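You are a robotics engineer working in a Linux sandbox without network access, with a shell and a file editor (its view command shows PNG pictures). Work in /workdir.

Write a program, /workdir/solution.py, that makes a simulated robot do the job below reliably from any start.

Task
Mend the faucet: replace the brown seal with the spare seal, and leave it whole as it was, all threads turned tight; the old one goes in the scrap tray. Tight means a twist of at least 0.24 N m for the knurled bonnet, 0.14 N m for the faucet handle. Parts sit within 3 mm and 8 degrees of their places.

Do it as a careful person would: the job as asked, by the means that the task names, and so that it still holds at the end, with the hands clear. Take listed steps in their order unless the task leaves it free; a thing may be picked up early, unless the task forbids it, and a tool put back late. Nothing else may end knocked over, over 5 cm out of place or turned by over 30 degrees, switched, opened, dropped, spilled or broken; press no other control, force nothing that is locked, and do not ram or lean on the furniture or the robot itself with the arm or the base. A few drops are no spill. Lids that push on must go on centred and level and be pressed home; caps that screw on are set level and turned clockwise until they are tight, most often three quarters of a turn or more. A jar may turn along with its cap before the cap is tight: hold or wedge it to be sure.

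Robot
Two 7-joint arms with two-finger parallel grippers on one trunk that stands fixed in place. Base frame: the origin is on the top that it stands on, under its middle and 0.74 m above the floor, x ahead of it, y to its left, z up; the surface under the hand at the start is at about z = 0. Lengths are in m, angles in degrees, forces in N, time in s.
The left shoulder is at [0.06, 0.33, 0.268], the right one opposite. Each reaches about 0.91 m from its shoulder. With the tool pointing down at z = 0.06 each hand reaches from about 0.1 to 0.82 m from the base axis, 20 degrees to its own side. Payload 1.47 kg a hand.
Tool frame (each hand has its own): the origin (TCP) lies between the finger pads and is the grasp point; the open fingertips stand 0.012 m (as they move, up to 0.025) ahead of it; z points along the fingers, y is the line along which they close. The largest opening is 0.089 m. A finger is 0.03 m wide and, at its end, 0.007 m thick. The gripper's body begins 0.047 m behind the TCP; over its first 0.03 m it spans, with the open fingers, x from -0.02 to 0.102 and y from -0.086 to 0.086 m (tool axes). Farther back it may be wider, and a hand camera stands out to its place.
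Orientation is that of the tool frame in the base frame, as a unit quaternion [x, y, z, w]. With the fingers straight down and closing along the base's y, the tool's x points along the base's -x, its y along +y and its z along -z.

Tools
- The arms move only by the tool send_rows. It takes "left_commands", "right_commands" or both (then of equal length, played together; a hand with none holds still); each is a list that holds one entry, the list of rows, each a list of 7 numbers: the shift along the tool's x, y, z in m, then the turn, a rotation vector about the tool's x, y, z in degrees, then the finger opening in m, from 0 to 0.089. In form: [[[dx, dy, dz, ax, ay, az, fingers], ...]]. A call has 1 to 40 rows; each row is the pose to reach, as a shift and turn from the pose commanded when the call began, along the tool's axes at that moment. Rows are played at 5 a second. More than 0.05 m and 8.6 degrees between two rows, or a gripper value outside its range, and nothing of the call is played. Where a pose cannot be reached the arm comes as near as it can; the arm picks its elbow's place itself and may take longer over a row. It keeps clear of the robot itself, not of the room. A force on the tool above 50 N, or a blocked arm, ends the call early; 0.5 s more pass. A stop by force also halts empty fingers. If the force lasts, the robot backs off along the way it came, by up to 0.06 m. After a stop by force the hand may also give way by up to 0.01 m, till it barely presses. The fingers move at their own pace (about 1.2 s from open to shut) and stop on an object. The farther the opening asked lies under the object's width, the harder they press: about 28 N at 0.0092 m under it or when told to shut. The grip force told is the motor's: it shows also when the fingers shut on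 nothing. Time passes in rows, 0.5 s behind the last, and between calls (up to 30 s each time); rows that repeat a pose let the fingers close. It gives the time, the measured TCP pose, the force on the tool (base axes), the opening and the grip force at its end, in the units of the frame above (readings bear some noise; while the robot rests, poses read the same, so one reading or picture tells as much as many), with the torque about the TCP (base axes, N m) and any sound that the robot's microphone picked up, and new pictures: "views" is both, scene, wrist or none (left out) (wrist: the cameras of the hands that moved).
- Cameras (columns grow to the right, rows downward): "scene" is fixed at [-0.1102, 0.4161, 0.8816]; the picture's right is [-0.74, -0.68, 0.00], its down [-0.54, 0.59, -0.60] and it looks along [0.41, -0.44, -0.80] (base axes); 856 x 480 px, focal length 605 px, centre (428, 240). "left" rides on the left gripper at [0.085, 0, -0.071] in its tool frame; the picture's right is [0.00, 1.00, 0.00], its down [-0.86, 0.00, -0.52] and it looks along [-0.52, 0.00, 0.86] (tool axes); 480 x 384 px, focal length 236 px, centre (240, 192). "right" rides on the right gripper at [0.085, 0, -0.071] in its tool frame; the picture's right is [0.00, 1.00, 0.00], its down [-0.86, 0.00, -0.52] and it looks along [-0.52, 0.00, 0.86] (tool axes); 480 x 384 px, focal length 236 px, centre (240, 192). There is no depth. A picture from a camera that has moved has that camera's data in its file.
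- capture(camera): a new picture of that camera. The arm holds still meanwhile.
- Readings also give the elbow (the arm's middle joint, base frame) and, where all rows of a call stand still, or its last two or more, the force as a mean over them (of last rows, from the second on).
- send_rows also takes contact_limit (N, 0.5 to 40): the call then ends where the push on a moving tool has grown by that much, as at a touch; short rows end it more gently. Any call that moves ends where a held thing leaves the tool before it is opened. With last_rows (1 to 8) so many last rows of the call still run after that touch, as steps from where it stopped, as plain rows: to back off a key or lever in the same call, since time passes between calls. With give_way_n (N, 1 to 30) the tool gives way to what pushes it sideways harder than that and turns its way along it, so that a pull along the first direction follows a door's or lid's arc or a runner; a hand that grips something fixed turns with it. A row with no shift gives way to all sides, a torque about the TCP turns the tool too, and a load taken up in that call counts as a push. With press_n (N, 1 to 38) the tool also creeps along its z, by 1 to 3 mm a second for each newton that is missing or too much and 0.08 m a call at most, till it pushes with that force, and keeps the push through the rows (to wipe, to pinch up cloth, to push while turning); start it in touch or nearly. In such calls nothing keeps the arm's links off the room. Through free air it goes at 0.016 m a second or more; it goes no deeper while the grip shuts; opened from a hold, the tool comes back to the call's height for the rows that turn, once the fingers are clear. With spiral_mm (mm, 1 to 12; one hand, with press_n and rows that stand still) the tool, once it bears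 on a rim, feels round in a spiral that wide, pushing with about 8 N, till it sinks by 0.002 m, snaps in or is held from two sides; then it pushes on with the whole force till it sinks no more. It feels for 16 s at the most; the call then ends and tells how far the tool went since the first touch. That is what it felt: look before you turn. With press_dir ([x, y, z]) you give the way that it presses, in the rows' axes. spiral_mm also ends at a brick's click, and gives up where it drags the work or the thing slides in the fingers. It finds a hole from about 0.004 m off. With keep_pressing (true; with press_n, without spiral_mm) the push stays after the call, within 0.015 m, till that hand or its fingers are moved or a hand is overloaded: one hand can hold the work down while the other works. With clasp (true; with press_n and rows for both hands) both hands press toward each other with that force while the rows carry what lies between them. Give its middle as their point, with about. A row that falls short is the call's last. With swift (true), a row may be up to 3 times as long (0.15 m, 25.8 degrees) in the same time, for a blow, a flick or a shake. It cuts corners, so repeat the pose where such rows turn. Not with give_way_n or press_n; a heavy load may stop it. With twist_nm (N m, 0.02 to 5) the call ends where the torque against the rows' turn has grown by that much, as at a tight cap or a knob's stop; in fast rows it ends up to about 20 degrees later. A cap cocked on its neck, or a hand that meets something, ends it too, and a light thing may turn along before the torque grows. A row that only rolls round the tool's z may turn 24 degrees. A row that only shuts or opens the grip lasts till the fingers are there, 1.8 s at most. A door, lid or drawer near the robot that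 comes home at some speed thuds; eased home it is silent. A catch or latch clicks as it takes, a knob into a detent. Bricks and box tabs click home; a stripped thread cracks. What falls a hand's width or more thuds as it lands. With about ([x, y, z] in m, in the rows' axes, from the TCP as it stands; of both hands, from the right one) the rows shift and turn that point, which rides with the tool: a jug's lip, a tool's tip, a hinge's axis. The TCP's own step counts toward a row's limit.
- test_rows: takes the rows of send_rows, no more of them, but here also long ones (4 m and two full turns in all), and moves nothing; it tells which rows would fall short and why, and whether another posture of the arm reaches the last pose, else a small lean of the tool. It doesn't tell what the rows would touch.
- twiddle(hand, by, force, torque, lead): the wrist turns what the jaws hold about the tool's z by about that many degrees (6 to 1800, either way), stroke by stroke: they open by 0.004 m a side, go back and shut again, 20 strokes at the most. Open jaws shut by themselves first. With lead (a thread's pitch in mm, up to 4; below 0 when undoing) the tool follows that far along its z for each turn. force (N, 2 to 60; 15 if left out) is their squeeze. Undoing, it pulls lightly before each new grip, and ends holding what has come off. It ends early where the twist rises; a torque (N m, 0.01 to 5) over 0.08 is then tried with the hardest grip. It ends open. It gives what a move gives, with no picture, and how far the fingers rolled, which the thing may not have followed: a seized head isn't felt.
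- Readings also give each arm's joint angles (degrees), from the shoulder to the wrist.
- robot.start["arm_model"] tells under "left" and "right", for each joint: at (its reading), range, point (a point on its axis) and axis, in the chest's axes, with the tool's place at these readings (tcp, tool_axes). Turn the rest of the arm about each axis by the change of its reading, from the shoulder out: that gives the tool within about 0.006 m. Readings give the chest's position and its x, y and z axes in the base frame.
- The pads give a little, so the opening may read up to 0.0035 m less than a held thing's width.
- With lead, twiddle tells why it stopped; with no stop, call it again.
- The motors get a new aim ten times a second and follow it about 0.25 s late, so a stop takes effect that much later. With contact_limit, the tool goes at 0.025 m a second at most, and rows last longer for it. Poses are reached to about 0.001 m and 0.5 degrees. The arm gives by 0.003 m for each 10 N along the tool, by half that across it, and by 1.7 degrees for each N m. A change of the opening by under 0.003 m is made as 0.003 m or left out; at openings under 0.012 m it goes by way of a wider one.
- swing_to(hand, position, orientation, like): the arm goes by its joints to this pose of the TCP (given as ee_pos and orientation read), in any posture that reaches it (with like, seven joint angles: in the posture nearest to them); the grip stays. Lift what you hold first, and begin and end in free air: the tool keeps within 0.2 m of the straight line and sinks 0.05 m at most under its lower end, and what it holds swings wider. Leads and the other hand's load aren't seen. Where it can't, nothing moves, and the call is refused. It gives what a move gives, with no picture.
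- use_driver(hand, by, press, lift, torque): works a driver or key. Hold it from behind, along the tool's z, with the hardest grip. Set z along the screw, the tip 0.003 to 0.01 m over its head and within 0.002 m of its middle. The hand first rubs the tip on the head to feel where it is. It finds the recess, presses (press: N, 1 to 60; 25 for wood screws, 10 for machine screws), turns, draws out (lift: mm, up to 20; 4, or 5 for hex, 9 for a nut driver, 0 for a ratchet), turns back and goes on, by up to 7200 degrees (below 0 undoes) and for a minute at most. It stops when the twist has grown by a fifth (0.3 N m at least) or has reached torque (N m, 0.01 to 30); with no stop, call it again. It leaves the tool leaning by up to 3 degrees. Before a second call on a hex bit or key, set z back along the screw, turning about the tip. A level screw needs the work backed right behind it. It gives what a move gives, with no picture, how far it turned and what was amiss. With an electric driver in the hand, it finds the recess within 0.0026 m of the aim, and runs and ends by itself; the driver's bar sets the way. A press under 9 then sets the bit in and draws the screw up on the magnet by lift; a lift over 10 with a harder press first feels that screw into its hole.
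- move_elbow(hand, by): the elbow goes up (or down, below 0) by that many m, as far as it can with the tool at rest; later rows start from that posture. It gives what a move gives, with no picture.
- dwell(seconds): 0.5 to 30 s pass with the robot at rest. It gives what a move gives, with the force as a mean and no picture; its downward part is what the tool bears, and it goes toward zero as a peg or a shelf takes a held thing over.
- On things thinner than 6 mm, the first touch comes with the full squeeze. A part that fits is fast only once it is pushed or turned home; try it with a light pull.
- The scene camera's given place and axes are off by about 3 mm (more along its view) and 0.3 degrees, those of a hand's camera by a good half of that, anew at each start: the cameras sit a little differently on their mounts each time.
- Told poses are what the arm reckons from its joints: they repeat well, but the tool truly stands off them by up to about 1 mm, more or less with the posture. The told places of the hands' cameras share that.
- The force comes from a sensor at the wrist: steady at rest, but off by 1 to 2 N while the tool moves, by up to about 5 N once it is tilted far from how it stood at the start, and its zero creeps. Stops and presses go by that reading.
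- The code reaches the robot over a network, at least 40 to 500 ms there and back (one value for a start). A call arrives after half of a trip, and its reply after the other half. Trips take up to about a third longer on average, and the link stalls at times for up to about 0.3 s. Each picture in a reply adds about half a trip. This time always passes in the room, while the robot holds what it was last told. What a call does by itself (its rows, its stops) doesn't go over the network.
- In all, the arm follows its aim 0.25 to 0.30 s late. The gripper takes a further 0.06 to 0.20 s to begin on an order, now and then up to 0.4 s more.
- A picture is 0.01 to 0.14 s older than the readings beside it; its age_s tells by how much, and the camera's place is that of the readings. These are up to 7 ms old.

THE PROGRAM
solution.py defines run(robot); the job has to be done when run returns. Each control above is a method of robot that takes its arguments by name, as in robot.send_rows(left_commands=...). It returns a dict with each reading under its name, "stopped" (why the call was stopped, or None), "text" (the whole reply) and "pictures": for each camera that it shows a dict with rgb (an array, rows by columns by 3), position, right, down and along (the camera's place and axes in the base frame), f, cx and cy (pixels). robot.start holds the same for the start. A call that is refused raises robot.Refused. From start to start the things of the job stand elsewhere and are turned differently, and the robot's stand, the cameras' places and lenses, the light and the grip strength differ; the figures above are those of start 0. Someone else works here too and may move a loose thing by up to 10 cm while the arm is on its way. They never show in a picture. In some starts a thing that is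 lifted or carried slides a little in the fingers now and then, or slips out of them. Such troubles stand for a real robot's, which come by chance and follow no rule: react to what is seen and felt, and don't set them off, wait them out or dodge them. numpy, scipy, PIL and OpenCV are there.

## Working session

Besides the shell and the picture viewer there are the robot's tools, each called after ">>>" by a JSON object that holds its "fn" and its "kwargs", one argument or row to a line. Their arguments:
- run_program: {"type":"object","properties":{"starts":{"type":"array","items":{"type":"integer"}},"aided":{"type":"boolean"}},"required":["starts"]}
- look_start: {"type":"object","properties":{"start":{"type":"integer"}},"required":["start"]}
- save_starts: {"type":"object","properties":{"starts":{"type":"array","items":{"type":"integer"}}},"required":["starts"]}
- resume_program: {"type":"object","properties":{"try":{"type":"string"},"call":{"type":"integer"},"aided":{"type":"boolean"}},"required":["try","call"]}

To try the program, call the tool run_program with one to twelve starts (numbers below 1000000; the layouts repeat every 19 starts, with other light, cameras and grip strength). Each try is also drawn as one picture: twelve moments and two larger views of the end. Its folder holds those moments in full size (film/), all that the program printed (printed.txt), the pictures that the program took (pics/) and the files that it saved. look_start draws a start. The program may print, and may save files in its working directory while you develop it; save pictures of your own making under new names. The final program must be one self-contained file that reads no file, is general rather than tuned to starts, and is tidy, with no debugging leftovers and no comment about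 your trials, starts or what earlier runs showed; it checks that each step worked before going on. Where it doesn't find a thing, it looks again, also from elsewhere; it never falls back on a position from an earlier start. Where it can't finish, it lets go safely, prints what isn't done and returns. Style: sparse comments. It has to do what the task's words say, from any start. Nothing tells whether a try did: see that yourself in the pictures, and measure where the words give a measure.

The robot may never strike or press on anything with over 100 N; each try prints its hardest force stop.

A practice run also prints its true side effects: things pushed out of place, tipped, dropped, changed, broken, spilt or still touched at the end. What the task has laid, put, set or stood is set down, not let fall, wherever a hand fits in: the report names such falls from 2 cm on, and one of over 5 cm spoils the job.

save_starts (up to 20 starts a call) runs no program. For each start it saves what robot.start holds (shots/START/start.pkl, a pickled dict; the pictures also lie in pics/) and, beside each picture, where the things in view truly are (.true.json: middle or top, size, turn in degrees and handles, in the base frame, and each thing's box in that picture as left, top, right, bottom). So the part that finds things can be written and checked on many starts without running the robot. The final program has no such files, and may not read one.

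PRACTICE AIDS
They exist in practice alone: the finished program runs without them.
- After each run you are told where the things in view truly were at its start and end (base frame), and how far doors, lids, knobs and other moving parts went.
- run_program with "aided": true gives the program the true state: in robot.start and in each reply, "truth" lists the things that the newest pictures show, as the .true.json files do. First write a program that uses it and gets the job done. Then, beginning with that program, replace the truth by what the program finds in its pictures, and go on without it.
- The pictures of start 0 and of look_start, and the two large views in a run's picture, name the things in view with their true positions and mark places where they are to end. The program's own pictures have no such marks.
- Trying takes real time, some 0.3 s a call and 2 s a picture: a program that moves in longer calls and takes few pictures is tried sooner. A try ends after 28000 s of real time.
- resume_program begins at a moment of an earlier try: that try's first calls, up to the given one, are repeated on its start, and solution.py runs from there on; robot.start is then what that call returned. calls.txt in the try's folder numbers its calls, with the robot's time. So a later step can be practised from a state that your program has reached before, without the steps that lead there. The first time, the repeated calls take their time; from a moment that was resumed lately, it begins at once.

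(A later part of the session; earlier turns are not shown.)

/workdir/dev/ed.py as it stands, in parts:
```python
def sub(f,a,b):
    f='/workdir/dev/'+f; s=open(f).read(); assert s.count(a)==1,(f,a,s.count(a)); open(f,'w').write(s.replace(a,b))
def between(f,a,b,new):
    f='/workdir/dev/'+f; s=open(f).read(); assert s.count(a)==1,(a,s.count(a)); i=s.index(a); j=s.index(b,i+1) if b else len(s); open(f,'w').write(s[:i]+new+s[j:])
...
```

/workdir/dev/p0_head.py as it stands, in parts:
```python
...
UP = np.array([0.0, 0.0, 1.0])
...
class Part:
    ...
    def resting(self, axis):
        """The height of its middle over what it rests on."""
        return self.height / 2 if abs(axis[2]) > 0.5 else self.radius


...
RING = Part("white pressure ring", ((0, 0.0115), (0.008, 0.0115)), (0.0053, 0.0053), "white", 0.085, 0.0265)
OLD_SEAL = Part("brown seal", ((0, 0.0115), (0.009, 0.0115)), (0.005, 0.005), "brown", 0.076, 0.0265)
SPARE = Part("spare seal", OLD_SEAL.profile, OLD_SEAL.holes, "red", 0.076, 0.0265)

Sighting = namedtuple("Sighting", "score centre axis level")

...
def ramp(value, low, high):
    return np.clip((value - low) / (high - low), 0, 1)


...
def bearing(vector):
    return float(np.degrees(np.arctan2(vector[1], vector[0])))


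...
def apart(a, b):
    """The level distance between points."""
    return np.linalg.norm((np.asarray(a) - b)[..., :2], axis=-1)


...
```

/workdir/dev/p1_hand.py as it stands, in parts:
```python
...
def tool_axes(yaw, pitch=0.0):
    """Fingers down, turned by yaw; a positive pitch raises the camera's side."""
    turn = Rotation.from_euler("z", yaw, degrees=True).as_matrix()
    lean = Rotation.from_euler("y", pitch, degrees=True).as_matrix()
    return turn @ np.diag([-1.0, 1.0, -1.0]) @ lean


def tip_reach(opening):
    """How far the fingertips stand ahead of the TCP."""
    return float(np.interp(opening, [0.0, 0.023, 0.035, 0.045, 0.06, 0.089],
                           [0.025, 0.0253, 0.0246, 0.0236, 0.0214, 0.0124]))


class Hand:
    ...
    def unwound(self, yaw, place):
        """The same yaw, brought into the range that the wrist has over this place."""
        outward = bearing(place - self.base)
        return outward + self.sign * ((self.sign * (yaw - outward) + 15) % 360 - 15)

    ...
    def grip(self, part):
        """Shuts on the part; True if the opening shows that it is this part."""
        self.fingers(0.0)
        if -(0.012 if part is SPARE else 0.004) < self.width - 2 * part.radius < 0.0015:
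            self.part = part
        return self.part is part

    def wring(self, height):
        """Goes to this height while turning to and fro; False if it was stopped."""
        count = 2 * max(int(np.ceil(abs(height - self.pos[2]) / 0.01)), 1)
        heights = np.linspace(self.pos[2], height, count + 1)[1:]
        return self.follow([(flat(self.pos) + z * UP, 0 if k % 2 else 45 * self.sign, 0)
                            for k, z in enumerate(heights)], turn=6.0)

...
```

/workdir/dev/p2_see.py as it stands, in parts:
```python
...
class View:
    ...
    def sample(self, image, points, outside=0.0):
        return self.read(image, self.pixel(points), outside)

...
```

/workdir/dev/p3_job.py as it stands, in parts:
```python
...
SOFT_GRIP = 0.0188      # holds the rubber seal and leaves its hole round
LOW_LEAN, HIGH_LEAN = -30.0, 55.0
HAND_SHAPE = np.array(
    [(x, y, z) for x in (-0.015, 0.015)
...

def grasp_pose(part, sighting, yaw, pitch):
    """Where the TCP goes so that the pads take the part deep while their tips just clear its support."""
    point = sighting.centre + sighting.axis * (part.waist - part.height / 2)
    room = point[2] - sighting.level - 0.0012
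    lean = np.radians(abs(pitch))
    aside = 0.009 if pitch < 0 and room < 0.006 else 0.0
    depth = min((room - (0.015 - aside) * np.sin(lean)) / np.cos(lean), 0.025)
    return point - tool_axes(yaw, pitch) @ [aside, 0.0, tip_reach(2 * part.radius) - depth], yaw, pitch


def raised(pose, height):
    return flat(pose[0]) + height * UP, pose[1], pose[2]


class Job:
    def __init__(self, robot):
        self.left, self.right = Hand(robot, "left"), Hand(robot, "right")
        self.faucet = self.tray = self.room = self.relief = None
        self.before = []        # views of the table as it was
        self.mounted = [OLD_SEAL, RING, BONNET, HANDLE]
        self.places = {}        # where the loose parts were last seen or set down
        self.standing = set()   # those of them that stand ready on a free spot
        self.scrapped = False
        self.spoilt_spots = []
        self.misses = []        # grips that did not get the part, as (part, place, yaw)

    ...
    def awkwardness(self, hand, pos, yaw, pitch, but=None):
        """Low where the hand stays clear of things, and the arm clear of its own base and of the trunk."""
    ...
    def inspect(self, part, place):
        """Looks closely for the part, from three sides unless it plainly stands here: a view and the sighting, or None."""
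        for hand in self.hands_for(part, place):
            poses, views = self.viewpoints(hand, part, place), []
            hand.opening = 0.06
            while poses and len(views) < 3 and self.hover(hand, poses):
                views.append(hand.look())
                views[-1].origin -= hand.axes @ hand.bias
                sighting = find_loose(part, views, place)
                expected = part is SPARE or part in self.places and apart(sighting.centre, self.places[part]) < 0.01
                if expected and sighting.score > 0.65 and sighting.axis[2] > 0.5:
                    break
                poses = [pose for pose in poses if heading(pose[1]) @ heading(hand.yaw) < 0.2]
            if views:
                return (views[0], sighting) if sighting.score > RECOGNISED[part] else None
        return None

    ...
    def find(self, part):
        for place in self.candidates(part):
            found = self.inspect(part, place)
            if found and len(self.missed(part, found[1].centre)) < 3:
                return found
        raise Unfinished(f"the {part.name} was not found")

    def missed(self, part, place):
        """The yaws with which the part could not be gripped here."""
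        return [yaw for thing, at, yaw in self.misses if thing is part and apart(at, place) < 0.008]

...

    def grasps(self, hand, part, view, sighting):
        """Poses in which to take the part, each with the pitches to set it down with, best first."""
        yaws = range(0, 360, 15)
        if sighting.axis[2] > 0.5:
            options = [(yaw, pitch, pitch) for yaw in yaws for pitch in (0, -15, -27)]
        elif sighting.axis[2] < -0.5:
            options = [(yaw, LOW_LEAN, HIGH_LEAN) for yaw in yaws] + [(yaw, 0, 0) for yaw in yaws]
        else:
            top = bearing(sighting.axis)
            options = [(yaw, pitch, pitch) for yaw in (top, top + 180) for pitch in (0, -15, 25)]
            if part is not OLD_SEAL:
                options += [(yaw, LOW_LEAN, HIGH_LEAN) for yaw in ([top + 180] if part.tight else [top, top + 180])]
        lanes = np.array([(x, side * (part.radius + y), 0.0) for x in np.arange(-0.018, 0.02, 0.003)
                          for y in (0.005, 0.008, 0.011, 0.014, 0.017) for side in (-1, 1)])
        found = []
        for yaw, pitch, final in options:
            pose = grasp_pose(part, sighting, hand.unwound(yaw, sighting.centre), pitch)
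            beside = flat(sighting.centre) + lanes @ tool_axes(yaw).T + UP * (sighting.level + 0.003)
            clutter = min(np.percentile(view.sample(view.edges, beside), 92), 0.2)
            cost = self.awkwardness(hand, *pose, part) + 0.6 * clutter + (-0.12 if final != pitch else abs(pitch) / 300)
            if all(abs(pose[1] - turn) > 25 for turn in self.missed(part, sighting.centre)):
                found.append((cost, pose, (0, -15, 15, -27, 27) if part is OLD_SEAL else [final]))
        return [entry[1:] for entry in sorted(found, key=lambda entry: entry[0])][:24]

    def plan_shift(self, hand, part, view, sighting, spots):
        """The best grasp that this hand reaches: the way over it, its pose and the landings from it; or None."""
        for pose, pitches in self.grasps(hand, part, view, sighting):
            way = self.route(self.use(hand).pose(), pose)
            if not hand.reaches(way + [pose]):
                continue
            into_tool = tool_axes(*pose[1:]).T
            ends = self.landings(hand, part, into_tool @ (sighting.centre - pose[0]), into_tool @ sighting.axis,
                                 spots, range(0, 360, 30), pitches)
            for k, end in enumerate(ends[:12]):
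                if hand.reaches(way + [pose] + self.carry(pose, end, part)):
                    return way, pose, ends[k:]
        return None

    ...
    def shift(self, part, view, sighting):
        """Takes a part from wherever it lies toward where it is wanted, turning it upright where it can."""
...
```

```bash
cd /workdir && sed -n 341,644p dev/p3_job.py; cat dev/ed.py; cat dev/x4.py; cat dev/dbg.py
```

```text
        if hand.at[2] < height + 0.012 and hand.grip(part):
            hand.note(sighting.centre + UP * (hand.at[2] - height))
            # What does not come along is not the part.
            if not hand.touch(hand.pos[2] + 0.008, 8.0):
                return True
        hand.fingers(loose_fit(part) + 0.004)
        hand.to_height(height + 0.11, contact_limit=20.0)
        return False

    def shift(self, part, view, sighting):
        """Takes a part from wherever it lies toward where it is wanted, turning it upright where it can."""
        self.standing.discard(part)
        self.places[part] = flat(sighting.centre)
        for hand in self.hands_for(part, sighting.centre):
            spots = (self.free_spots if hand is self.left else self.destinations)(part, sighting.centre)
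            plan = self.plan_shift(hand, part, view, sighting, spots)
            if plan:
                break
        else:
            self.misses += 3 * [(part, sighting.centre, 0)]
            return
        way, pose, ends = plan
        hand.opening = loose_fit(part) + 0.004
        try:
            if hand.follow(way) and self.seize(hand, part, sighting, pose[0][2]):
                if self.set_down(hand, ends + [pose]) is not pose and part is not OLD_SEAL:
                    self.standing.add(part)
            else:
                self.misses.append((part, sighting.centre, pose[1]))
        except Dropped:
            self.places[part] = flat(hand.held_centre())
            self.back_off()

    def make_ready(self, part):
        """Sees to it that the part stands upright on a free spot; gives the place of its axis."""
        for _ in range(14):
            view, sighting = self.find(part)
            seen = flat(sighting.centre)
            if part in self.standing and sighting.axis[2] > 0.5 and apart(seen, self.places[part]) < 0.015:
                return self.places[part].copy() if apart(seen, self.places[part]) < 0.002 else seen
            self.shift(part, view, sighting)
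        raise Unfinished(f"the {part.name} could not be stood up")

    def take(self, part):
        """Picks a part up straight, knowing where its axis lies in the fingers."""
        hand = self.left
        for _ in range(5):
            place = self.make_ready(part)
            hand.opening = loose_fit(part) + 0.004
            held = self.hover(hand, [(place + UP * part.grip, 0 if part is HANDLE else 90, 0)])
            if held and hand.touch(part.grip, 4.0, 0.005):
                hand.to_height(hand.at[2] + 0.002)
            if held and part is HANDLE:
                hand.settle(place)
            held = held and hand.at[2] < part.grip + 0.005 and hand.grip(part)
            if held and part is not HANDLE:
                # Each grip slides the part to the middle along the line on which the fingers close.
                place[0] = hand.at[0]
                hand.fingers(loose_fit(part))
                hand.roll_to(0)
                if part is SPARE:
                    hand.fingers(SOFT_GRIP, part)
                else:
                    held = hand.grip(part)
            self.standing.discard(part)
            if held:
                hand.note(np.array([place[0], hand.at[1], part.height / 2]))
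                del self.places[part]
                return
            self.spoilt_spots.append(place)
            self.back_off()
        raise Unfinished(f"the {part.name} could not be picked up")

    def back_off(self):
        for hand in (self.left, self.right):
            if not hand.parked:
                hand.fingers(max(hand.opening, 0.05))
                hand.to_height(max(hand.pos[2], 0.16), step=0.02)

    # On the faucet

    def descend(self, hand, axis, height, opening):
        """Comes down the faucet's axis with this opening; True if it gets to the height."""
        if apart(hand.pos, axis) > 0.01 and not self.hover(hand, [(axis + height * UP, 0, 0)]):
            raise Unfinished("the faucet is out of reach")
        hand.fingers(opening)
        hand.go(axis + hand.pos[2] * UP, 0, 0)
        return not hand.touch(height, 4.0, 0.005) or hand.at[2] < height + 0.003

    def feel_part(self, hand, part, axis):
        """Lowers the fingertips on both sides of the spindle; gives the height of the part's bottom, if it is there."""
        start = SPINDLE_TOP + part.height + 0.032
        self.descend(hand, axis, start, max(hand.opening, loose_fit(part)))
        self.descend(hand, axis, part.seat + part.height + 0.005, 0.015)
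        if part is SPARE:
            hand.touch(part.seat + part.height + 0.005, 30.0, 0.001)
        bottom = hand.at[2] - tip_reach(0.015) - part.height
        hand.to_height(hand.at[2] + 0.004)
        return bottom if bottom > part.seat - (0.002 if part is BONNET else 0.004) else None

    def hold_on_faucet(self, hand, part, axis, bottom):
        """Grips a part that sits on the faucet with its bottom at this height."""
        if not (self.descend(hand, axis, bottom + part.grip, loose_fit(part)) and hand.grip(part)):
            raise Dropped
        hand.note(axis + UP * (bottom + part.height / 2))

    def regrip(self, part, yaw):
        """Opens, turns the wrist alone to this yaw and grips again; gives the twist sensor's zero."""
        hand = self.left
        hand.fingers(loose_fit(part))
        hand.roll_to(yaw)
        hand.settle(self.faucet)
        zero = hand.twist
        if not hand.grip(part):
            raise Dropped
        hand.note(self.faucet + UP * (hand.at[2] - part.grip + part.height / 2))
        return zero

    def thread_holds(self):
        """A light pull tells whether the held part is on its thread."""
        hand = self.left
        height = hand.pos[2]
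        if not hand.touch(height + 0.007, 4.5, 0.003):
            return False
        hand.to_height(height, step=0.004)
        return True

    def lift_off(self, hand, part, axis, bottom):
        """Takes hold of the topmost part on the faucet and brings it clear of the spindle."""
        self.hold_on_faucet(hand, part, axis, bottom)
        for _ in range(18):
            if not (part.tight and self.thread_holds()):
                break
            hand.go(hand.pos + 0.0007 * UP, 180, turn=20.0)
            self.regrip(part, 0)
        clear = max(SPINDLE_TOP + part.hang + 0.002, hand.pos[2] + 0.002)
        if not (hand.wring(clear) if part in (OLD_SEAL, SPARE) else not hand.touch(clear, 15.0, 0.005)):
            raise Dropped

    def lost(self, hand, part, axis):
        """After a slip: the height of the part's bottom if it is on the spindle, else None."""
        below = flat(hand.held_centre())
        self.back_off()
        bottom = self.feel_part(hand, part, axis)
        if bottom is None and apart(below, axis) > 0.07:
            self.places[part] = below
        return bottom

    def take_off(self, hand, part, axis, bottom):
        """Takes a part off the faucet and sets it down, unless it slips out on the way."""
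        for _ in range(6):
            spots = self.destinations(part, self.faucet)
            try:
                self.lift_off(self.use(hand), part, axis, bottom)
                self.mounted.remove(part)
                self.put_away(hand, spots)
                return
            except Dropped:
                bottom = self.lost(hand, part, axis)
                self.mounted = [other for other in self.mounted if other is not part] + [part] * (bottom is not None)
                if bottom is None:
                    return
        raise Unfinished(f"the {part.name} does not come off")

    def set_aside(self, part):
        self.take_off(self.left, part, self.faucet, part.seat)
        self.make_ready(part)

    def scrap(self, part):
        self.locate_tray()
        axis = self.feel_axis(self.right, part)
        self.take_off(self.right, part, self.faucet if axis is None else axis, part.seat)
        with suppress(Unfinished):      # the faucet is put together even if the old seal stays lost
            for _ in range(10):
                view, sighting = self.find(part)
                self.places[part] = flat(sighting.centre)
                self.locate_tray()
                self.scrapped = self.in_tray(sighting.centre)
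                if self.scrapped:
                    return
                self.shift(part, view, sighting)
        self.withdraw()

    def line_up(self, part):
        """Brings the held part over the spindle; gives the height of the TCP over the part's bottom."""
        hand = self.left
        grip = hand.hold[2] + part.height / 2
        over = self.faucet + UP * (SPINDLE_TOP + 0.01 + part.height / 2) - tool_axes(0) @ hand.hold
        if not hand.follow(self.route(hand.pose(), (over, 0, 0), part)):
            return None
        hand.settle(self.faucet, hand.hold)
        return grip

    def push_on(self, seal, grip):
        """Starts the seal on the spindle in a soft grip, then works it down in a hard one."""
        hand = self.left
        hand.touch(SPINDLE_TOP + grip - 0.005, 3.0, 0.0015)
        hand.to_height(hand.at[2] - 0.004, step=0.001)
        hand.fingers(0.0, seal)
        if hand.width < 0.0195:     # with the spindle in it, it would stay round
            return False
        hand.wring(seal.seat + grip + 0.004)
        return True

    def slip_on(self, part, grip):
        """Feels the held part's hole down the spindle with light straight touches."""
        hand = self.left
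        offsets = lattice(0.003, 0.0002)
        chance = np.exp(-(offsets ** 2).sum(1) / (2 * 0.001 ** 2))
        for attempt in range(16):
            hand.touch(part.seat + grip - 0.004, 5.0, 0.0025)
            tried, bottom = flat(hand.held_centre()) - self.faucet, hand.at[2] - grip
            if part.tight:
                if self.thread_holds():
                    return True
            elif bottom < (part.seat if attempt < 5 else SPINDLE_TOP - 0.017) + 0.008:
                return True
            else:
                hand.to_height(hand.at[2] + 0.004)
            chance *= 1 - 0.9 * np.exp(-((offsets - tried) ** 2).sum(1) / (2 * 0.0006 ** 2))
            hand.go(hand.pos + flat(self.faucet + offsets[chance.argmax()] - hand.held_centre()))
        return False

    def screw_tight(self, part):
        """Half turns until the twist rises, then small steps until it is well above what the part needs."""
        hand = self.left
        height, slack = hand.at[2], 5
        for _ in range(14):
            zero, above = self.regrip(part, 180), 0
            while hand.yaw > -10 and (slack < 5 or hand.yaw > 1):
                if slack < 5:
                    hand.go(yaw=hand.yaw - 3)
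                    twist = hand.twist - zero
                    slack = 0 if twist > 0.06 else slack + 1
                    above = above + 1 if twist > 1.15 * part.tight else 0
                    if above > 5 or twist > 1.45 * part.tight:
                        return True
                elif not hand.go(flat(hand.pos) + UP * (height - 0.002 * (hand.yaw > 179)), 0, turn=10.0, twist_nm=0.07):
                    slack, height = 0, hand.pos[2]
            height = hand.at[2]
        return False

    def mount(self, part):
        """Brings a loose part onto the spindle; gives the height of its bottom there, or None."""
        hand = self.left
        spots = self.free_spots(part, self.faucet)
        try:
            self.take(part)
            grip = self.line_up(part)
            if not (grip and (self.push_on if part is SPARE else self.slip_on)(part, grip)):
                hand.touch(max(hand.pos[2], SPINDLE_TOP + part.hang + 0.002), 15.0, 0.005)
                self.put_away(hand, spots)
                return None
        except Dropped:
            return self.lost(hand, part, self.faucet)
        return self.feel_part(hand, part, self.faucet)

    def put_on(self, part):
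        hand = self.use(self.left)
        for _ in range(8):
            bottom = self.mount(part)
            if bottom is None:
                continue
            self.mounted.append(part)
            tight = True
            if part.tight:
                try:
                    self.hold_on_faucet(hand, part, self.faucet, bottom)
                    tight = self.screw_tight(part)
                except Dropped:
                    tight = False
                bottom = self.feel_part(hand, part, self.faucet) or part.seat
            if tight and bottom < part.seat + 0.0025:
                return
            self.take_off(hand, part, self.faucet, bottom)
        raise Unfinished(f"the {part.name} does not go home")

    def withdraw(self):
        """Sets down whatever is still held and parks both arms."""
        for hand in (self.left, self.right):
            with suppress(Dropped):
                if hand.part:
                    hand.touch(0.02)
        self.back_off()
        self.use(self.left)
        self.use(self.right)


def run(robot):
    job = Job(robot)
    steps = [("find the faucet", job.locate_faucet), ("lay the spare seal ready", partial(job.make_ready, SPARE)),
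             *[(f"take the {part.name} off", partial(job.set_aside, part)) for part in (HANDLE, BONNET, RING)],
             ("take the brown seal off", partial(job.scrap, OLD_SEAL)),
             *[(f"put the {part.name} on", partial(job.put_on, part)) for part in (SPARE, RING, BONNET, HANDLE)]]
    try:
        while steps:
            steps[0][1]()
            del steps[0]
    except (Unfinished, robot.Refused) as reason:
        print(f"Stopped: {reason}.")
    with suppress(robot.Refused):
        job.withdraw()
    undone = [name for name, _ in steps] + ["put the brown seal in the scrap tray"] * (not job.scrapped)
    print(f"Not done: {', '.join(undone)}." if undone else "The faucet is mended.")
def sub(f,a,b):
    f='/workdir/dev/'+f; s=open(f).read(); assert s.count(a)==1,(f,a,s.count(a)); open(f,'w').write(s.replace(a,b))
def between(f,a,b,new):
    f='/workdir/dev/'+f; s=open(f).read(); assert s.count(a)==1,(a,s.count(a)); i=s.index(a); j=s.index(b,i+1) if b else len(s); open(f,'w').write(s[:i]+new+s[j:])
H,S,M,J='p0_head.py','p2_see.py','p1_hand.py','p3_job.py'

# test of the recovery: let parts go at random moments, and misplace remembered parts
import os as _os
_S={"drops":0,"moves":0}
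_play=Hand.play
def _sab_play(self,poses,**options):
    rng=_S.get("rng")
    if rng is not None and self.part and len(poses)>1 and _S["drops"]<_MAXD and _S.get(self.part.name,0)<2:
        who=_who(); f=_sys._getframe(); names=[]
        while f: names.append(f.f_code.co_name); f=f.f_back
        rate=1/_TFREE if ("set_down" in names or "line_up" in names) else 0 if "fingers" in names else 1/600
        if self.part is SPARE: rate/=3
        if rng.random()<rate*0.2*len(poses):
            cut=int(rng.integers(0,len(poses))); poses=(list(poses)+[poses[-1]]*3)[:min(cut+3,40)]
            rows=[self.row(*p) for p in poses]
            for r in rows[cut:]: r[6]=0.05
            name=self.part.name; _S["drops"]+=1; _S[name]=_S.get(name,0)+1
            self.read(self.robot.send_rows(**{self.side+"_commands":[rows]},**options)); self.adopt(); self.part=None; self.opening=0.05
            log("== SAB drop",name[:5],np.round(poses[min(cut,len(poses)-1)][0]*1000).astype(int).tolist())
            raise Dropped
    return _play(self,poses,**options)
Hand.play=_sab_play
_MAXD,_TFREE=4,14
_take=Job.take
def _sab_take(self,part):
    rng=_S["rng"]
    if part in self.places and part is not SPARE and rng.random()<0.2:
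        p=self.places[part]+rng.uniform(.02,.1)*heading(rng.uniform(0,360))
        if apart(p,self.faucet)>.1 and apart(p,0)>.15: self.places[part]=p; log("== SAB move",part.name[:5])
    return _take(self,part)
Job.take=_sab_take
_run=run
def run(robot):
    _S["rng"]=np.random.default_rng(int(np.asarray(robot.start["pictures"]["left"]["rgb"]).sum())); _run(robot)


import sys as _sys, pickle as _pk, time as _time
LOG = open("log.txt", "w")
def log(*a):
    print(*a, file=LOG, flush=True)
def _who():
    f=_sys._getframe(2); n=[]
    while f:
        if f.f_code.co_name not in("play","follow","go","<genexpr>","<module>","mend","run","_run_code","_run_module_code","run_path","_run_module_as_main","_w","_sab_play","_sab_take"): n.append(f.f_code.co_name)
        f=f.f_back
    return "<".join(n[:3])
_read=Hand.read
_last={}
def _r(self,r):
    _read(self,r)
    _last["t"]=r["time_s"]
    s=""
    for t in r.get("truth") or []:
        if "scrap" in t["name"] or "leaf" in t["name"] or t["name"].split()[-1] not in("seal","ring","bonnet","handle"): continue
        k=(tuple(t["centre"]),t["tilt"],round(t["yaw"]))
        if _last.get(t["name"])!=k: s+=f" | {t['name'].split()[0][:5]} {[round(v*1000) for v in t['centre']]} y{t['yaw']:.0f} t{t['tilt']}"
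        _last[t["name"]]=k
    st=self.stopped.split(": ",1)[-1][:34] if self.stopped else ("SHORT "+r["text"].split("out of reach")[-1][:70].replace("\n"," ")+str(self.joints) if "out of reach" in r["text"] else "")
    snd=[l for l in r["text"].split("\n") if "sound" in l.lower() or "heard" in l.lower()]
    yaw=np.degrees(np.arctan2(-self.axes[0,1],self.axes[1,1]))
    log(f"{r['time_s']:.1f} {self.side[0]} {_who()} {np.round(self.at*1000,1).tolist()} y{yaw:.0f} w{self.width*1000:.1f} F{r[self.side+'_wrist_force']} t{self.twist} {st}{' '.join(snd)}{s}")
Hand.read=_r
def _wrap(name,show):
    fn=globals()[name]
    def _w(*a,**k):
        t=_time.process_time(); out=fn(*a,**k); log("  #",name,show(a,out),f"{_time.process_time()-t:.1f}s"); return out
    globals()[name]=_w
_s=lambda o:o and f"{o.score:.2f} {np.round(o.centre*1000,1).tolist()} ax{np.round(o.axis,2).tolist()} lv{o.level}"
_wrap("find_loose",lambda a,o:a[0].name+" "+_s(o)+f" n{len(a[1])}")
_wrap("find_faucet",lambda a,o:_s(o))
_wrap("find_tray",lambda a,o:_s(o))
_wrap("likely_places",lambda a,o:a[0].name+str(np.round(o[:6,:2],3).tolist()))
def _m(name,show):
    fn=getattr(Job,name)
    def _w(*a,**k):
        log("==",name,*[x.name for x in a if isinstance(x,Part)])
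        try: out=fn(*a,**k)
        except Dropped: log("== DROPPED in",name); raise
        log("==",name,"->",show(a,out)); return out
    setattr(Job,name,_w)
_m("feel_axis",lambda a,o:o if o is None else np.round(o*1000,2))
_m("feel_part",lambda a,o:o and round((o-a[2].seat)*1000,1))
_m("sight_handle",lambda a,o:_s(o))
_m("inspect",lambda a,o:o and _s(o[1]))
_m("slip_on",lambda a,o:o)
_m("push_on",lambda a,o:o)
_m("screw_tight",lambda a,o:o)
_m("take",lambda a,o:np.round(a[0].left.hold*1000,2))
_m("shift",lambda a,o:o)
_m("take_off",lambda a,o:o)
_m("put_on",lambda a,o:o)
_m("scrap",lambda a,o:o)

import json as _json
_shots=[]
def _look(self):
    r=self.robot.capture(camera=self.side)
    _shots.append({"t":_last.get("t"),"side":self.side,"who":_who2(),"truth":r.get("truth")}); _json.dump(_shots,open("shots.json","w"))
    return View(r["pictures"][self.side])
def _who2():
    f=_sys._getframe(2); p=f.f_locals.get("part"); q=f.f_locals.get("place")
    return [f.f_code.co_name,p and p.name,None if q is None else [float(x) for x in q]]
Hand.look=_look
```

```bash
cd /workdir && cp solution.py dev/v3_x4.py && mkdir -p dev/bak3 && cp dev/p0_head.py dev/p1_hand.py dev/p2_see.py dev/p3_job.py dev/bak3/ && cat > /tmp/e1.py <<'EOF'
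import sys; sys.path.insert(0,'/workdir/dev')
from ed import *
sub(M,"if -(0.012 if part is SPARE else 0.004) <","if -(0.012 if part in SEALS else 0.004) <")
sub(H,'''0.076, 0.0265)

Sighting''','''0.076, 0.0265)
SEALS = (OLD_SEAL, SPARE)

Sighting''')
sub(J,"hand.wring(clear) if part in (OLD_SEAL, SPARE) else","hand.wring(clear) if part in SEALS else")
between(J,"def grasp_pose(","def raised(",'''def grasp_pose(part, sighting, yaw, pitch, aside):
    """Where the TCP goes so that the pads take the part deep, aside from their middle, and just clear its support."""
    point = sighting.centre + sighting.axis * (part.waist - part.height / 2)
    room = point[2] - sighting.level - 0.0012
    lean = np.radians(abs(pitch))
    depth = min((room - (0.015 - aside) * np.sin(lean)) / np.cos(lean), 0.025)
    return point - tool_axes(yaw, pitch) @ [aside, 0.0, tip_reach(2 * part.radius) - depth], yaw, pitch


''')
sub(J,"# grips that did not get the part, as (part, place, yaw)","# grips that did not get the part, as (part, place, where the fingers went)")
sub(J,"unless it plainly stands here: a view and the sighting, or None.","unless it plainly stands here: the views and the sighting, or None.")
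sub(J,"return (views[0], sighting) if","return (views, sighting) if")
sub(J,"len(self.missed(part, found[1].centre)) < 3:","len(self.missed(part, found[1].centre)) < GRIP_TRIES:")
sub(J,'''        """The yaws with which the part could not be gripped here."""
        return [yaw for thing, at, yaw in self.misses if''','''        """Where the fingers went when they did not get the part here."""
        return [tips for thing, at, tips in self.misses if''')
sub(J,"LOW_LEAN, HIGH_LEAN = -30.0, 55.0\n","GRIP_TRIES = 6\nLOW_LEAN, HIGH_LEAN = -30.0, 55.0\n")
sub(J,"def raised(pose, height):",'''def fingertips(part, pose):
    """Where the two fingertips stand when they are open round the part."""
    tips = np.array([(0.0, side * (part.radius + 0.013), 0.023) for side in (-1, 1)])
    return pose[0] + tips @ tool_axes(*pose[1:]).T


def raised(pose, height):''')
between(J,"    def grasps(self","    def plan_shift(",'''    def grasps(self, hand, part, views, sighting):
        """Poses in which to take the part, each with the pitches to set it down with, best first."""
        yaws = range(0, 360, 15)
        if sighting.axis[2] > 0.5:
            options = [(yaw, pitch, pitch) for yaw in yaws for pitch in (0, -15, -27)]
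        elif sighting.axis[2] < -0.5:
            options = [(yaw, LOW_LEAN, HIGH_LEAN) for yaw in yaws] + [(yaw, 0, 0) for yaw in yaws]
        else:
            top = bearing(sighting.axis)
            options = [(yaw, pitch, pitch) for yaw in (top, top + 180) for pitch in (0, -15, 25)]
            if part is not OLD_SEAL:
                options += [(yaw, LOW_LEAN, HIGH_LEAN) for yaw in ([top + 180] if part.tight else [top, top + 180])]
        low, missed, found = part.resting(sighting.axis) < 0.007, self.missed(part, sighting.centre), []
        footprint = np.array(list(product(np.arange(-0.018, 0.02, 0.003), np.arange(-0.006, 0.007, 0.003), [0.0])))
        for yaw, pitch, final in options:
            for aside in [0.009] if low and pitch < 0 else [0.0] if pitch else [0.0, -0.008, 0.008]:
                pose = grasp_pose(part, sighting, hand.unwound(yaw, sighting.centre), pitch, aside)
                tips = fingertips(part, pose)[:, None]
                under = (tips + footprint @ tool_axes(yaw).T) * [1, 1, 0] + UP * (sighting.level + 0.003)
                clutter = np.mean([ramp(view.sample(view.edges, under), 0.04, 0.15) for view in views])
                cost = (self.awkwardness(hand, *pose, part) + clutter * (3 if low else 0.5) + 5 * abs(aside) * (not pitch)
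                        + sum(0.3 * np.exp(-(apart(tips, tried).min() / 0.012) ** 2) for tried in missed)
                        + (-0.12 if final != pitch else abs(pitch) / 300))
                found.append((cost, pose, (0, -15, 15, -27, 27) if part is OLD_SEAL else [final]))
        return [entry[1:] for entry in sorted(found, key=lambda entry: entry[0])][:40]

''')
sub(J,"def plan_shift(self, hand, part, view, sighting, spots):","def plan_shift(self, hand, part, views, sighting, spots):")
sub(J,"in self.grasps(hand, part, view, sighting):","in self.grasps(hand, part, views, sighting):")
sub(J,"def shift(self, part, view, sighting):","def shift(self, part, views, sighting):")
sub(J,"plan = self.plan_shift(hand, part, view, sighting, spots)","plan = self.plan_shift(hand, part, views, sighting, spots)")
sub(J,"self.misses += 3 * [(part, sighting.centre, 0)]","self.misses += GRIP_TRIES * [(part, sighting.centre, sighting.centre)]")
sub(J,"self.misses.append((part, sighting.centre, pose[1]))","self.misses.append((part, sighting.centre, fingertips(part, pose)))")
sub(J,'''        for _ in range(14):
            view, sighting = self.find(part)''','''        for _ in range(16):
            views, sighting = self.find(part)''')
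sub(J,'''            self.shift(part, view, sighting)
        raise''','''            self.shift(part, views, sighting)
        raise''')
sub(J,'''            for _ in range(10):
                view, sighting = self.find(part)''','''            for _ in range(12):
                views, sighting = self.find(part)''')
sub(J,"                self.shift(part, view, sighting)\n","                self.shift(part, views, sighting)\n")
EOF
python3 /tmp/e1.py && sh dev/b.sh dev/dbg.py && cat dev/t9.py && cat dev/ov.py && cat dev/lib.py dev/ds.py
```

```text
ok
from lib import *
for run in sorted(glob.glob('runs/03[456]*')):
    S=[s for s in shots(run)]; t=S[9]['T'].get('faucet handle')
    if not t: continue
    c=np.array(t['centre']); o=[find_faucet([V(s) for s in S[k:k+3]]) for k in (6,3,0)]
    n=fit(HANDLE,[V(S[9])],c+[.003,.004,0],HANDLE.seat,[UP],.015)
    print(run[-3:],' '.join('none' if q is None else f'{q.score:.2f}e{apart(q.centre,c)*1e3:.0f}' for q in o),f'|{n.score:.2f}e{apart(n.centre,c)*1e3:.0f}',end=' ; ')
import sys,re,os
for d in sys.argv[1:]:
    if not os.path.exists(d+'/log.txt'): print(d,'no log'); continue
    t=0; out=[]; touches=0; tw=0; tilt=0; inop=None; n=0; part=''
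    for l in open(d+'/log.txt'):
        l=l.strip()
        if l[0].isdigit():
            t=int(float(l.split()[0]))
            if 'touch<slip_on' in l: touches+=1
            m=re.search(r'F\[(.*?)\] t(\S+)',l); F=max(abs(float(x)) for x in m[1].split(',')); tw=float(m[2])
            if F>18: out.append(f'{t}:F{F:.0f}@{l.split()[2][:22]}')
            if 'passed its' in l: out.append(f'{t}:FORCESTOP@{l.split()[2][:22]}')
            if 'SHORT' in l or 'block' in l: out.append(f'{t}:SHORT@{l.split()[2][:22]}')
            if 'left the tool' in l: out.append(f'{t}:SLIP')
            if 'crack' in l: out.append(f'{t}:CRACK')
            if inop:
                for x in re.findall(r' y-?\d+ t(\d+)(?: |$)',l): tilt=max(tilt,int(x))
        elif l.startswith('# find_loose'): last=l
        elif l.startswith('== inspect ->'):
            m=re.search(r'find_loose (\w+).*? (-?\d\.\d\d) \[(.*?)\] ax\[(.*?)\].* n(\d)',last); ax=float(m[4].split(', ')[2])
            if 'None' in l: out.append(f"{t}:no-{m[1][:3]}{m[2]}")
            elif m[5]!='1': out.append(f"{t}:{m[1][:3]}{m[2]}@{','.join(str(round(float(x))) for x in m[3].split(', '))}/{'up' if ax>.5 else 'inv' if ax<-.5 else 'lie'}")
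        elif l.startswith('== sight_handle ->') and float(l.split()[3])<.6: out.append('fa'+l.split()[3])
        elif l.startswith('# likely') and t>130: out.append('survey')
        elif l.startswith('== DROPPED'): out.append(f'DROP@{l.split()[-1]}')
        elif l.startswith('== SAB'): out.append(f'{t}:{l[3:].replace(" ","")}')
        elif l.startswith('== shift') and '->' not in l: out.append('shift')
        elif re.match(r'== (slip_on|push_on) [a-z]',l): touches=0; tilt=0; inop=1
        elif re.match(r'== (slip_on|push_on) ->',l):
            if 'True' not in l or touches>3: out.append(f"{t}:{l[3:7]}{'' if 'True' in l else 'FAIL'}x{touches}t{tilt}")
            inop=None
        elif l.startswith('== feel_part ->'): out.append('f'+l.split()[-1][:4])
        elif l.startswith('== screw_tight ->'): out.append(f"tw{tw}{'' if 'True' in l else 'FAIL'}")
    print(d.split('/')[-1][4:],t,' '.join(out[:60]),'...' if len(out)>60 else '')
import sys,glob,numpy as np
sys.path.insert(0,'/workdir/dev')
from ds import *
exec(open('/workdir/dev/p0_head.py').read()+open('/workdir/dev/p2_see.py').read())
PARTS={p.name:p for p in (HANDLE,BONNET,RING,OLD_SEAL,SPARE)}
def V(s): return View(load(s['f']))
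def surveys(run):
    S=[s for s in shots(run) if s['who'][0]=='survey']
    b=[S[6:9],S[3:6],S[0:3]]; a=[S[9:12],S[12:15],S[15:18]]
    T={}
    for s in S[9:]: T.update(s['T'])
    return b,a,T
import json,glob,sys,numpy as np
sys.path.insert(0,'/workdir/dev')
from vis import load,proj
def shots(run):
    F=sorted((f for f in glob.glob(run+'/pics/*.png') if not f.split('/')[-1].startswith('000')),key=lambda f:int(f.split('/')[-1].split('_')[0]))
    S=json.load(open(run+'/shots.json')); assert len(F)==len(S),(run,len(F),len(S))
    for f,s in zip(F,S): s['f']=f; s['T']={t['name']:t for t in s['truth'] or []}
    return S
def closeups(runs):
    for run in runs:
        for s in shots(run):
            if s['who'][0] in('run','inspect') and s['who'][1] in s['T']: yield run,s,s['T'][s['who'][1]]
if __name__=='__main__':
    from PIL import Image,ImageDraw
    name=sys.argv[1]; tiles=[]
    for run,s,t in closeups(sorted(sum((glob.glob(p) for p in sys.argv[3:]),[]))):
        if name not in t['name']: continue
        c=load(s['f']); u,v=proj(c,t['centre']); r=int(sys.argv[2])
        im=Image.fromarray(c['rgb']).crop((int(u-r),int(v-r),int(u+r),int(v+r))).resize((140,140),Image.LANCZOS)
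        ImageDraw.Draw(im).text((2,2),f"{run.split('start')[1]} t{t['tilt']} y{t['yaw']:.0f}",fill=(0,255,0)); tiles.append(im)
    M=Image.new('RGB',(140*9,140*((len(tiles)+8)//9)))
    for k,im in enumerate(tiles): M.paste(im,(k%9*140,k//9*140))
    M.save(f'pics/cu_{name}.png'); print(len(tiles))
```

>>> {"fn": "run_program", "kwargs": {
  "starts": [300,301,302,303,304,305,306,307,308,309,310,311]
}}

```text
start 300: the program ran to its end; ended at 1642 s after 1038 calls; force stops 1, the hardest at 50 N; side effects: none; picture: runs/038_start300/film.png
truly, at the start (base frame, m): knurled bonnet middle [0.22, -0.005, 0.08], turned -90.0 degrees; faucet handle middle [0.22, -0.005, 0.14], turned -90.0 degrees; scrap top [0.24, -0.305, 0.004], turned -90.0 degrees; faucet leaflet middle [0.503, 0.028, 0.133], turned -109.0 degrees; scrap tray middle [0.24, -0.305, 0.01], turned -90.0 degrees
truly, at the end (base frame, m): faucet handle middle [0.132, 0.12, 0.035], turned -89.0 degrees; brown seal middle [0.244, -0.306, 0.009], turned -108.0 degrees; scrap top [0.24, -0.307, 0.004], turned -89.0 degrees; tin beaker middle [0.33, 0.85, 0.058], turned -90.0 degrees; scrap tray middle [0.24, -0.307, 0.01], turned -89.0 degrees
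Stopped: the knurled bonnet was not found.
Not done: put the knurled bonnet on, put the faucet handle on.

start 301: the program ran to its end; ended at 917 s after 482 calls; force stops 0; side effects: none; picture: runs/038_start301/film.png
truly, at the start (base frame, m): spare seal middle [0.3, 0.315, 0.015], turned -33.0 degrees; knurled bonnet middle [0.27, 0.045, 0.08], turned -90.0 degrees; faucet handle middle [0.27, 0.045, 0.14], turned -90.0 degrees; scrap top [0.29, -0.255, 0.004], turned -90.0 degrees; faucet leaflet middle [0.542, -0.022, 0.133], turned -99.0 degrees
truly, at the end (base frame, m): knurled bonnet middle [0.27, 0.045, 0.081], turned 105.0 degrees; faucet handle middle [0.27, 0.045, 0.14], turned -131.0 degrees; brown seal middle [0.285, -0.255, 0.009], turned -90.0 degrees; scrap top [0.29, -0.255, 0.004], turned -90.0 degrees; scrap tray middle [0.29, -0.255, 0.01], turned -90.0 degrees
The faucet is mended.

start 302: the program ran to its end; ended at 981 s after 475 calls; force stops 0; side effects: none; picture: runs/038_start302/film.png
truly, at the start (base frame, m): spare seal middle [0.22, 0.217, 0.005], turned 44.0 degrees; knurled bonnet middle [0.27, 0.095, 0.08], turned -90.0 degrees; faucet handle middle [0.27, 0.095, 0.14], turned -90.0 degrees; scrap top [0.29, -0.205, 0.004], turned -90.0 degrees; faucet leaflet middle [0.571, 0.0, 0.133], turned -94.0 degrees; scrap tray middle [0.29, -0.205, 0.01], turned -90.0 degrees
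truly, at the end (base frame, m): knurled bonnet middle [0.27, 0.095, 0.081], turned 111.0 degrees; faucet handle middle [0.27, 0.095, 0.14], turned -72.0 degrees; brown seal middle [0.29, -0.21, 0.009], turned -90.0 degrees; scrap top [0.29, -0.205, 0.004], turned -90.0 degrees
The faucet is mended.

start 303: the program ran to its end; ended at 912 s after 451 calls; force stops 0; side effects: none; picture: runs/038_start303/film.png
truly, at the start (base frame, m): knurled bonnet middle [0.27, -0.105, 0.08], turned -90.0 degrees; faucet handle middle [0.27, -0.105, 0.14], turned -90.0 degrees; scrap top [0.29, -0.405, 0.004], turned -90.0 degrees; faucet leaflet middle [0.55, 0.028, 0.133], turned -77.0 degrees; scrap tray middle [0.29, -0.405, 0.01], turned -90.0 degrees
truly, at the end (base frame, m): knurled bonnet middle [0.27, -0.105, 0.081], turned 89.0 degrees; faucet handle middle [0.27, -0.105, 0.14], turned -75.0 degrees; brown seal middle [0.29, -0.4, 0.009], turned -120.0 degrees; scrap top [0.29, -0.405, 0.004], turned -90.0 degrees; scrap tray middle [0.29, -0.405, 0.01], turned -90.0 degrees
The faucet is mended.

start 304: the program ran to its end; ended at 886 s after 431 calls; force stops 0; side effects: none; picture: runs/038_start304/film.png
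truly, at the start (base frame, m): spare seal middle [0.264, 0.3, 0.015], turned -166.0 degrees; knurled bonnet middle [0.27, 0.045, 0.08], turned -90.0 degrees; faucet handle middle [0.27, 0.045, 0.14], turned -90.0 degrees; scrap top [0.29, -0.255, 0.004], turned -90.0 degrees; faucet leaflet middle [0.512, 0.123, 0.133], turned -77.0 degrees; scrap tray middle [0.29, -0.255, 0.01], turned -90.0 degrees
truly, at the end (base frame, m): knurled bonnet middle [0.27, 0.045, 0.081], turned 105.0 degrees; faucet handle middle [0.27, 0.045, 0.14], turned -120.0 degrees; brown seal middle [0.285, -0.255, 0.009], turned -90.0 degrees; scrap top [0.29, -0.255, 0.004], turned -90.0 degrees; scrap tray middle [0.29, -0.255, 0.01], turned -90.0 degrees
The faucet is mended.

start 305: the program ran to its end; ended at 935 s after 446 calls; force stops 0; side effects: none; picture: runs/038_start305/film.png
truly, at the start (base frame, m): spare seal middle [0.301, 0.137, 0.015], turned 17.0 degrees; knurled bonnet middle [0.27, -0.105, 0.08], turned -90.0 degrees; faucet handle middle [0.27, -0.105, 0.14], turned -90.0 degrees; scrap top [0.29, -0.405, 0.004], turned -90.0 degrees; faucet leaflet middle [0.566, -0.174, 0.133], turned -88.0 degrees; scrap tray middle [0.29, -0.405, 0.01], turned -90.0 degrees
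truly, at the end (base frame, m): knurled bonnet middle [0.27, -0.105, 0.081], turned 103.0 degrees; faucet handle middle [0.27, -0.105, 0.14], turned 40.0 degrees; brown seal middle [0.29, -0.405, 0.009], turned -120.0 degrees; scrap top [0.29, -0.405, 0.004], turned -90.0 degrees; scrap tray middle [0.29, -0.405, 0.01], turned -90.0 degrees
The faucet is mended.

start 306: the program ran to its end; ended at 962 s after 423 calls; force stops 0; side effects: none; picture: runs/038_start306/film.png
truly, at the start (base frame, m): spare seal middle [0.401, 0.34, 0.005], turned -166.0 degrees; knurled bonnet middle [0.17, 0.045, 0.08], turned -90.0 degrees; faucet handle middle [0.17, 0.045, 0.14], turned -90.0 degrees; scrap top [0.19, -0.255, 0.004], turned -90.0 degrees; faucet leaflet middle [0.501, 0.091, 0.133], turned -96.0 degrees; silver coin middle [0.78, 0.315, 0.191], turned 32.0 degrees; silver coin middle [0.78, 0.35, 0.191], turned 109.0 degrees
truly, at the end (base frame, m): knurled bonnet middle [0.17, 0.045, 0.081], turned 104.0 degrees; faucet handle middle [0.17, 0.045, 0.14], turned -94.0 degrees; brown seal middle [0.185, -0.255, 0.009], turned -90.0 degrees; scrap top [0.19, -0.255, 0.004], turned -90.0 degrees
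The faucet is mended.

start 307: the program ran to its end; ended at 896 s after 443 calls; force stops 0; side effects: none; picture: runs/038_start307/film.png
truly, at the start (base frame, m): spare seal middle [0.314, 0.136, 0.005], turned -137.0 degrees; knurled bonnet middle [0.22, 0.045, 0.08], turned -90.0 degrees; faucet handle middle [0.22, 0.045, 0.14], turned -90.0 degrees; scrap top [0.24, -0.255, 0.004], turned -90.0 degrees; faucet leaflet middle [0.528, -0.016, 0.133], turned -83.0 degrees; scrap tray middle [0.24, -0.255, 0.01], turned -90.0 degrees
truly, at the end (base frame, m): faucet handle middle [0.22, 0.045, 0.14], turned -122.0 degrees; brown seal middle [0.24, -0.255, 0.009], turned -90.0 degrees; scrap top [0.24, -0.256, 0.004], turned -90.0 degrees; scrap tray middle [0.24, -0.256, 0.01], turned -90.0 degrees
The faucet is mended.

start 308: the program ran to its end; ended at 997 s after 467 calls; force stops 0; side effects: none; picture: runs/038_start308/film.png
truly, at the start (base frame, m): spare seal middle [0.112, 0.116, 0.005], turned 72.0 degrees; knurled bonnet middle [0.27, -0.005, 0.08], turned -90.0 degrees; faucet handle middle [0.27, -0.005, 0.14], turned -90.0 degrees; scrap top [0.29, -0.305, 0.004], turned -90.0 degrees; faucet leaflet middle [0.532, -0.025, 0.133], turned -72.0 degrees; scrap tray middle [0.29, -0.305, 0.01], turned -90.0 degrees
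truly, at the end (base frame, m): knurled bonnet middle [0.27, -0.005, 0.08], turned 80.0 degrees; faucet handle middle [0.27, -0.005, 0.14], turned -125.0 degrees; brown seal middle [0.29, -0.305, 0.009], turned -90.0 degrees; scrap top [0.29, -0.305, 0.004], turned -90.0 degrees; scrap tray middle [0.29, -0.305, 0.01], turned -90.0 degrees
The faucet is mended.

start 309: the program ran to its end; ended at 1554 s after 767 calls; force stops 0; side effects: none; picture: runs/038_start309/film.png
truly, at the start (base frame, m): spare seal middle [0.337, 0.159, 0.005], turned 84.0 degrees; knurled bonnet middle [0.22, -0.055, 0.08], turned -90.0 degrees; faucet handle middle [0.22, -0.055, 0.14], turned -90.0 degrees; scrap top [0.24, -0.355, 0.004], turned -90.0 degrees; faucet leaflet middle [0.556, -0.017, 0.133], turned -90.0 degrees
truly, at the end (base frame, m): spare seal middle [0.22, -0.056, 0.081], turned 21.0 degrees; white pressure ring middle [0.259, -0.085, 0.01], turned 41.0 degrees; faucet handle middle [0.366, -0.099, 0.035], turned -41.0 degrees; brown seal middle [0.235, -0.354, 0.009], turned -127.0 degrees; scrap top [0.24, -0.355, 0.004], turned -90.0 degrees; tin beaker middle [0.33, 0.8, 0.058], turned -90.0 degrees; scrap tray middle [0.24, -0.355, 0.01], turned -90.0 degrees; bath cover middle [0.195, 0.84, 0.017], turned -90.0 degrees
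Stopped: the white pressure ring was not found.
Not done: put the white pressure ring on, put the knurled bonnet on, put the faucet handle on.

start 310: the program ran to its end; ended at 840 s after 445 calls; force stops 0; side effects: none; picture: runs/038_start310/film.png
truly, at the start (base frame, m): spare seal middle [0.215, 0.152, 0.015], turned 118.0 degrees; knurled bonnet middle [0.22, -0.005, 0.08], turned -90.0 degrees; faucet handle middle [0.22, -0.005, 0.14], turned -90.0 degrees; scrap top [0.24, -0.305, 0.004], turned -90.0 degrees; faucet leaflet middle [0.472, -0.048, 0.133], turned -109.0 degrees; scrap tray middle [0.24, -0.305, 0.01], turned -90.0 degrees
truly, at the end (base frame, m): knurled bonnet middle [0.22, -0.005, 0.081], turned 103.0 degrees; faucet handle middle [0.22, -0.005, 0.14], turned -82.0 degrees; brown seal middle [0.24, -0.305, 0.009], turned -150.0 degrees; tin beaker middle [0.33, 0.85, 0.058], turned -90.0 degrees; scrap tray middle [0.241, -0.305, 0.01], turned -90.0 degrees
The faucet is mended.

start 311: the program ran to its end; ended at 1002 s after 526 calls; force stops 0; side effects: none; picture: runs/038_start311/film.png
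truly, at the start (base frame, m): spare seal middle [0.364, 0.126, 0.005], turned -84.0 degrees; knurled bonnet middle [0.22, 0.045, 0.08], turned -90.0 degrees; faucet handle middle [0.22, 0.045, 0.14], turned -90.0 degrees; scrap top [0.24, -0.255, 0.004], turned -90.0 degrees; faucet leaflet middle [0.528, -0.022, 0.133], turned -100.0 degrees
truly, at the end (base frame, m): knurled bonnet middle [0.22, 0.045, 0.081], turned -27.0 degrees; faucet handle middle [0.22, 0.045, 0.14], turned -74.0 degrees; scrap tray middle [0.242, -0.262, 0.01], turned -88.0 degrees
The faucet is mended.
```

```bash
cd /workdir && python3 dev/ov.py runs/038_*
```

```text
start300 1642 fa0.58 fa0.56 shift 593:FORCESTOP@to_height<touch<feel_p f0.1 f-0.3 682:no-knu0.24 survey 758:no-knu0.07 778:SHORT@to_height<swing<hover 794:knu0.75@236,-175,16/up shift 860:SHORT@line_up<mount<put_on 903:SLIP fNone 937:no-knu0.18 survey 998:SHORT@to_height<swing<hover 1013:knu0.63@225,-203,17/lie shift 1035:SLIP 1059:no-knu0.32 survey 1136:no-knu0.08 1163:no-knu0.41 1189:no-knu0.32 1246:no-knu0.21 survey 1318:no-knu0.37 1340:no-knu0.08 1367:no-knu0.50 1402:no-knu0.26 1422:no-knu0.31 1450:SHORT@to_height<swing<hover 1453:no-knu0.36 1505:no-knu0.30 1549:no-knu0.27 1586:no-knu0.27 1628:no-knu0.27 
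start301 917 shift shift shift 140:F29@fingers<grip<seize shift 490:bro0.67@287,-253,4/up f0.1 f0.1 f4.4 tw0.45 f0.0 f3.5 tw0.21 f-1.0 
start302 980 shift 126:no-spa0.11 survey shift f0.3 f0.0 f4.5 tw0.37 f0.2 f4.0 tw0.22 f-1.1 
start303 911 shift f-0.3 f-0.2 f4.3 tw0.37 f0.0 f3.3 tw0.23 f-1.4 
start304 885 fa0.59 shift f-0.1 f-0.3 f4.2 tw0.42 f-0.2 f3.1 tw0.23 f-1.6 
start305 935 fa0.59 shift f0.1 f0.1 f4.4 tw0.41 f0.3 f3.5 tw0.23 f-0.9 
start306 962 shift f0.2 f0.1 f4.7 tw0.42 f0.2 f3.5 tw0.24 f-0.8 
start307 895 shift f0.2 f0.0 f4.5 tw0.4 f0.2 f3.4 tw0.2 f-1.3 
start308 996 shift 476:bro0.74@292,-304,4/up f0.3 f0.4 687:slipx10t0 f5.0 tw0.39 f0.4 f3.7 tw0.23 f-0.7 
start309 1553 shift 208:SLIP fNone 239:fau0.69@326,-182,15/lie shift 294:fau0.84@354,-143,15/lie shift 440:SLIP fNone 477:no-knu0.09 survey 545:no-knu0.05 572:knu0.60@336,-324,17/lie shift 618:knu0.62@266,-238,17/lie shift 694:SHORT@to_height<swing<use 785:SHORT@to_height<swing<locate f0.0 880:SLIP fNone survey 951:no-whi0.11 975:whi0.81@258,-86,14/up shift 998:whi0.70@259,-85,14/up shift 1025:whi0.70@259,-86,14/up shift 1058:whi0.70@258,-86,14/up shift 1083:whi0.69@259,-86,14/up shift 1109:whi0.69@259,-85,14/up shift 1134:whi0.72@259,-86,14/up survey 1194:no-whi0.11 1219:whi0.82@258,-86,14/up 1235:no-whi0.19 1261:no-whi0.42 survey 1324:no-whi0.11 1348:no-whi0.21 1371:no-whi0.35 1395:whi0.80@258,-86,14/up 1415:no-whi0.37 1441:no-whi0.14 1463:no-whi0.44 1489:no-whi0.34 1517:no-whi0.17 1544:no-whi0.31 
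start310 840 fa0.58 shift 433:bro0.63@239,-305,14/up f0.2 f-0.1 f4.5 tw0.41 f0.2 f3.4 tw0.21 f-1.2 
start311 1001 shift f-0.9 f-0.6 544:SLIP fNone 575:no-knu0.15 survey 636:knu0.75@211,-172,16/inv shift 687:knu0.60@315,-130,17/lie shift 719:SHORT@set_down<shift<make_re f3.7 tw0.4 f-0.8 f2.7 tw0.22 f-2.3 
```

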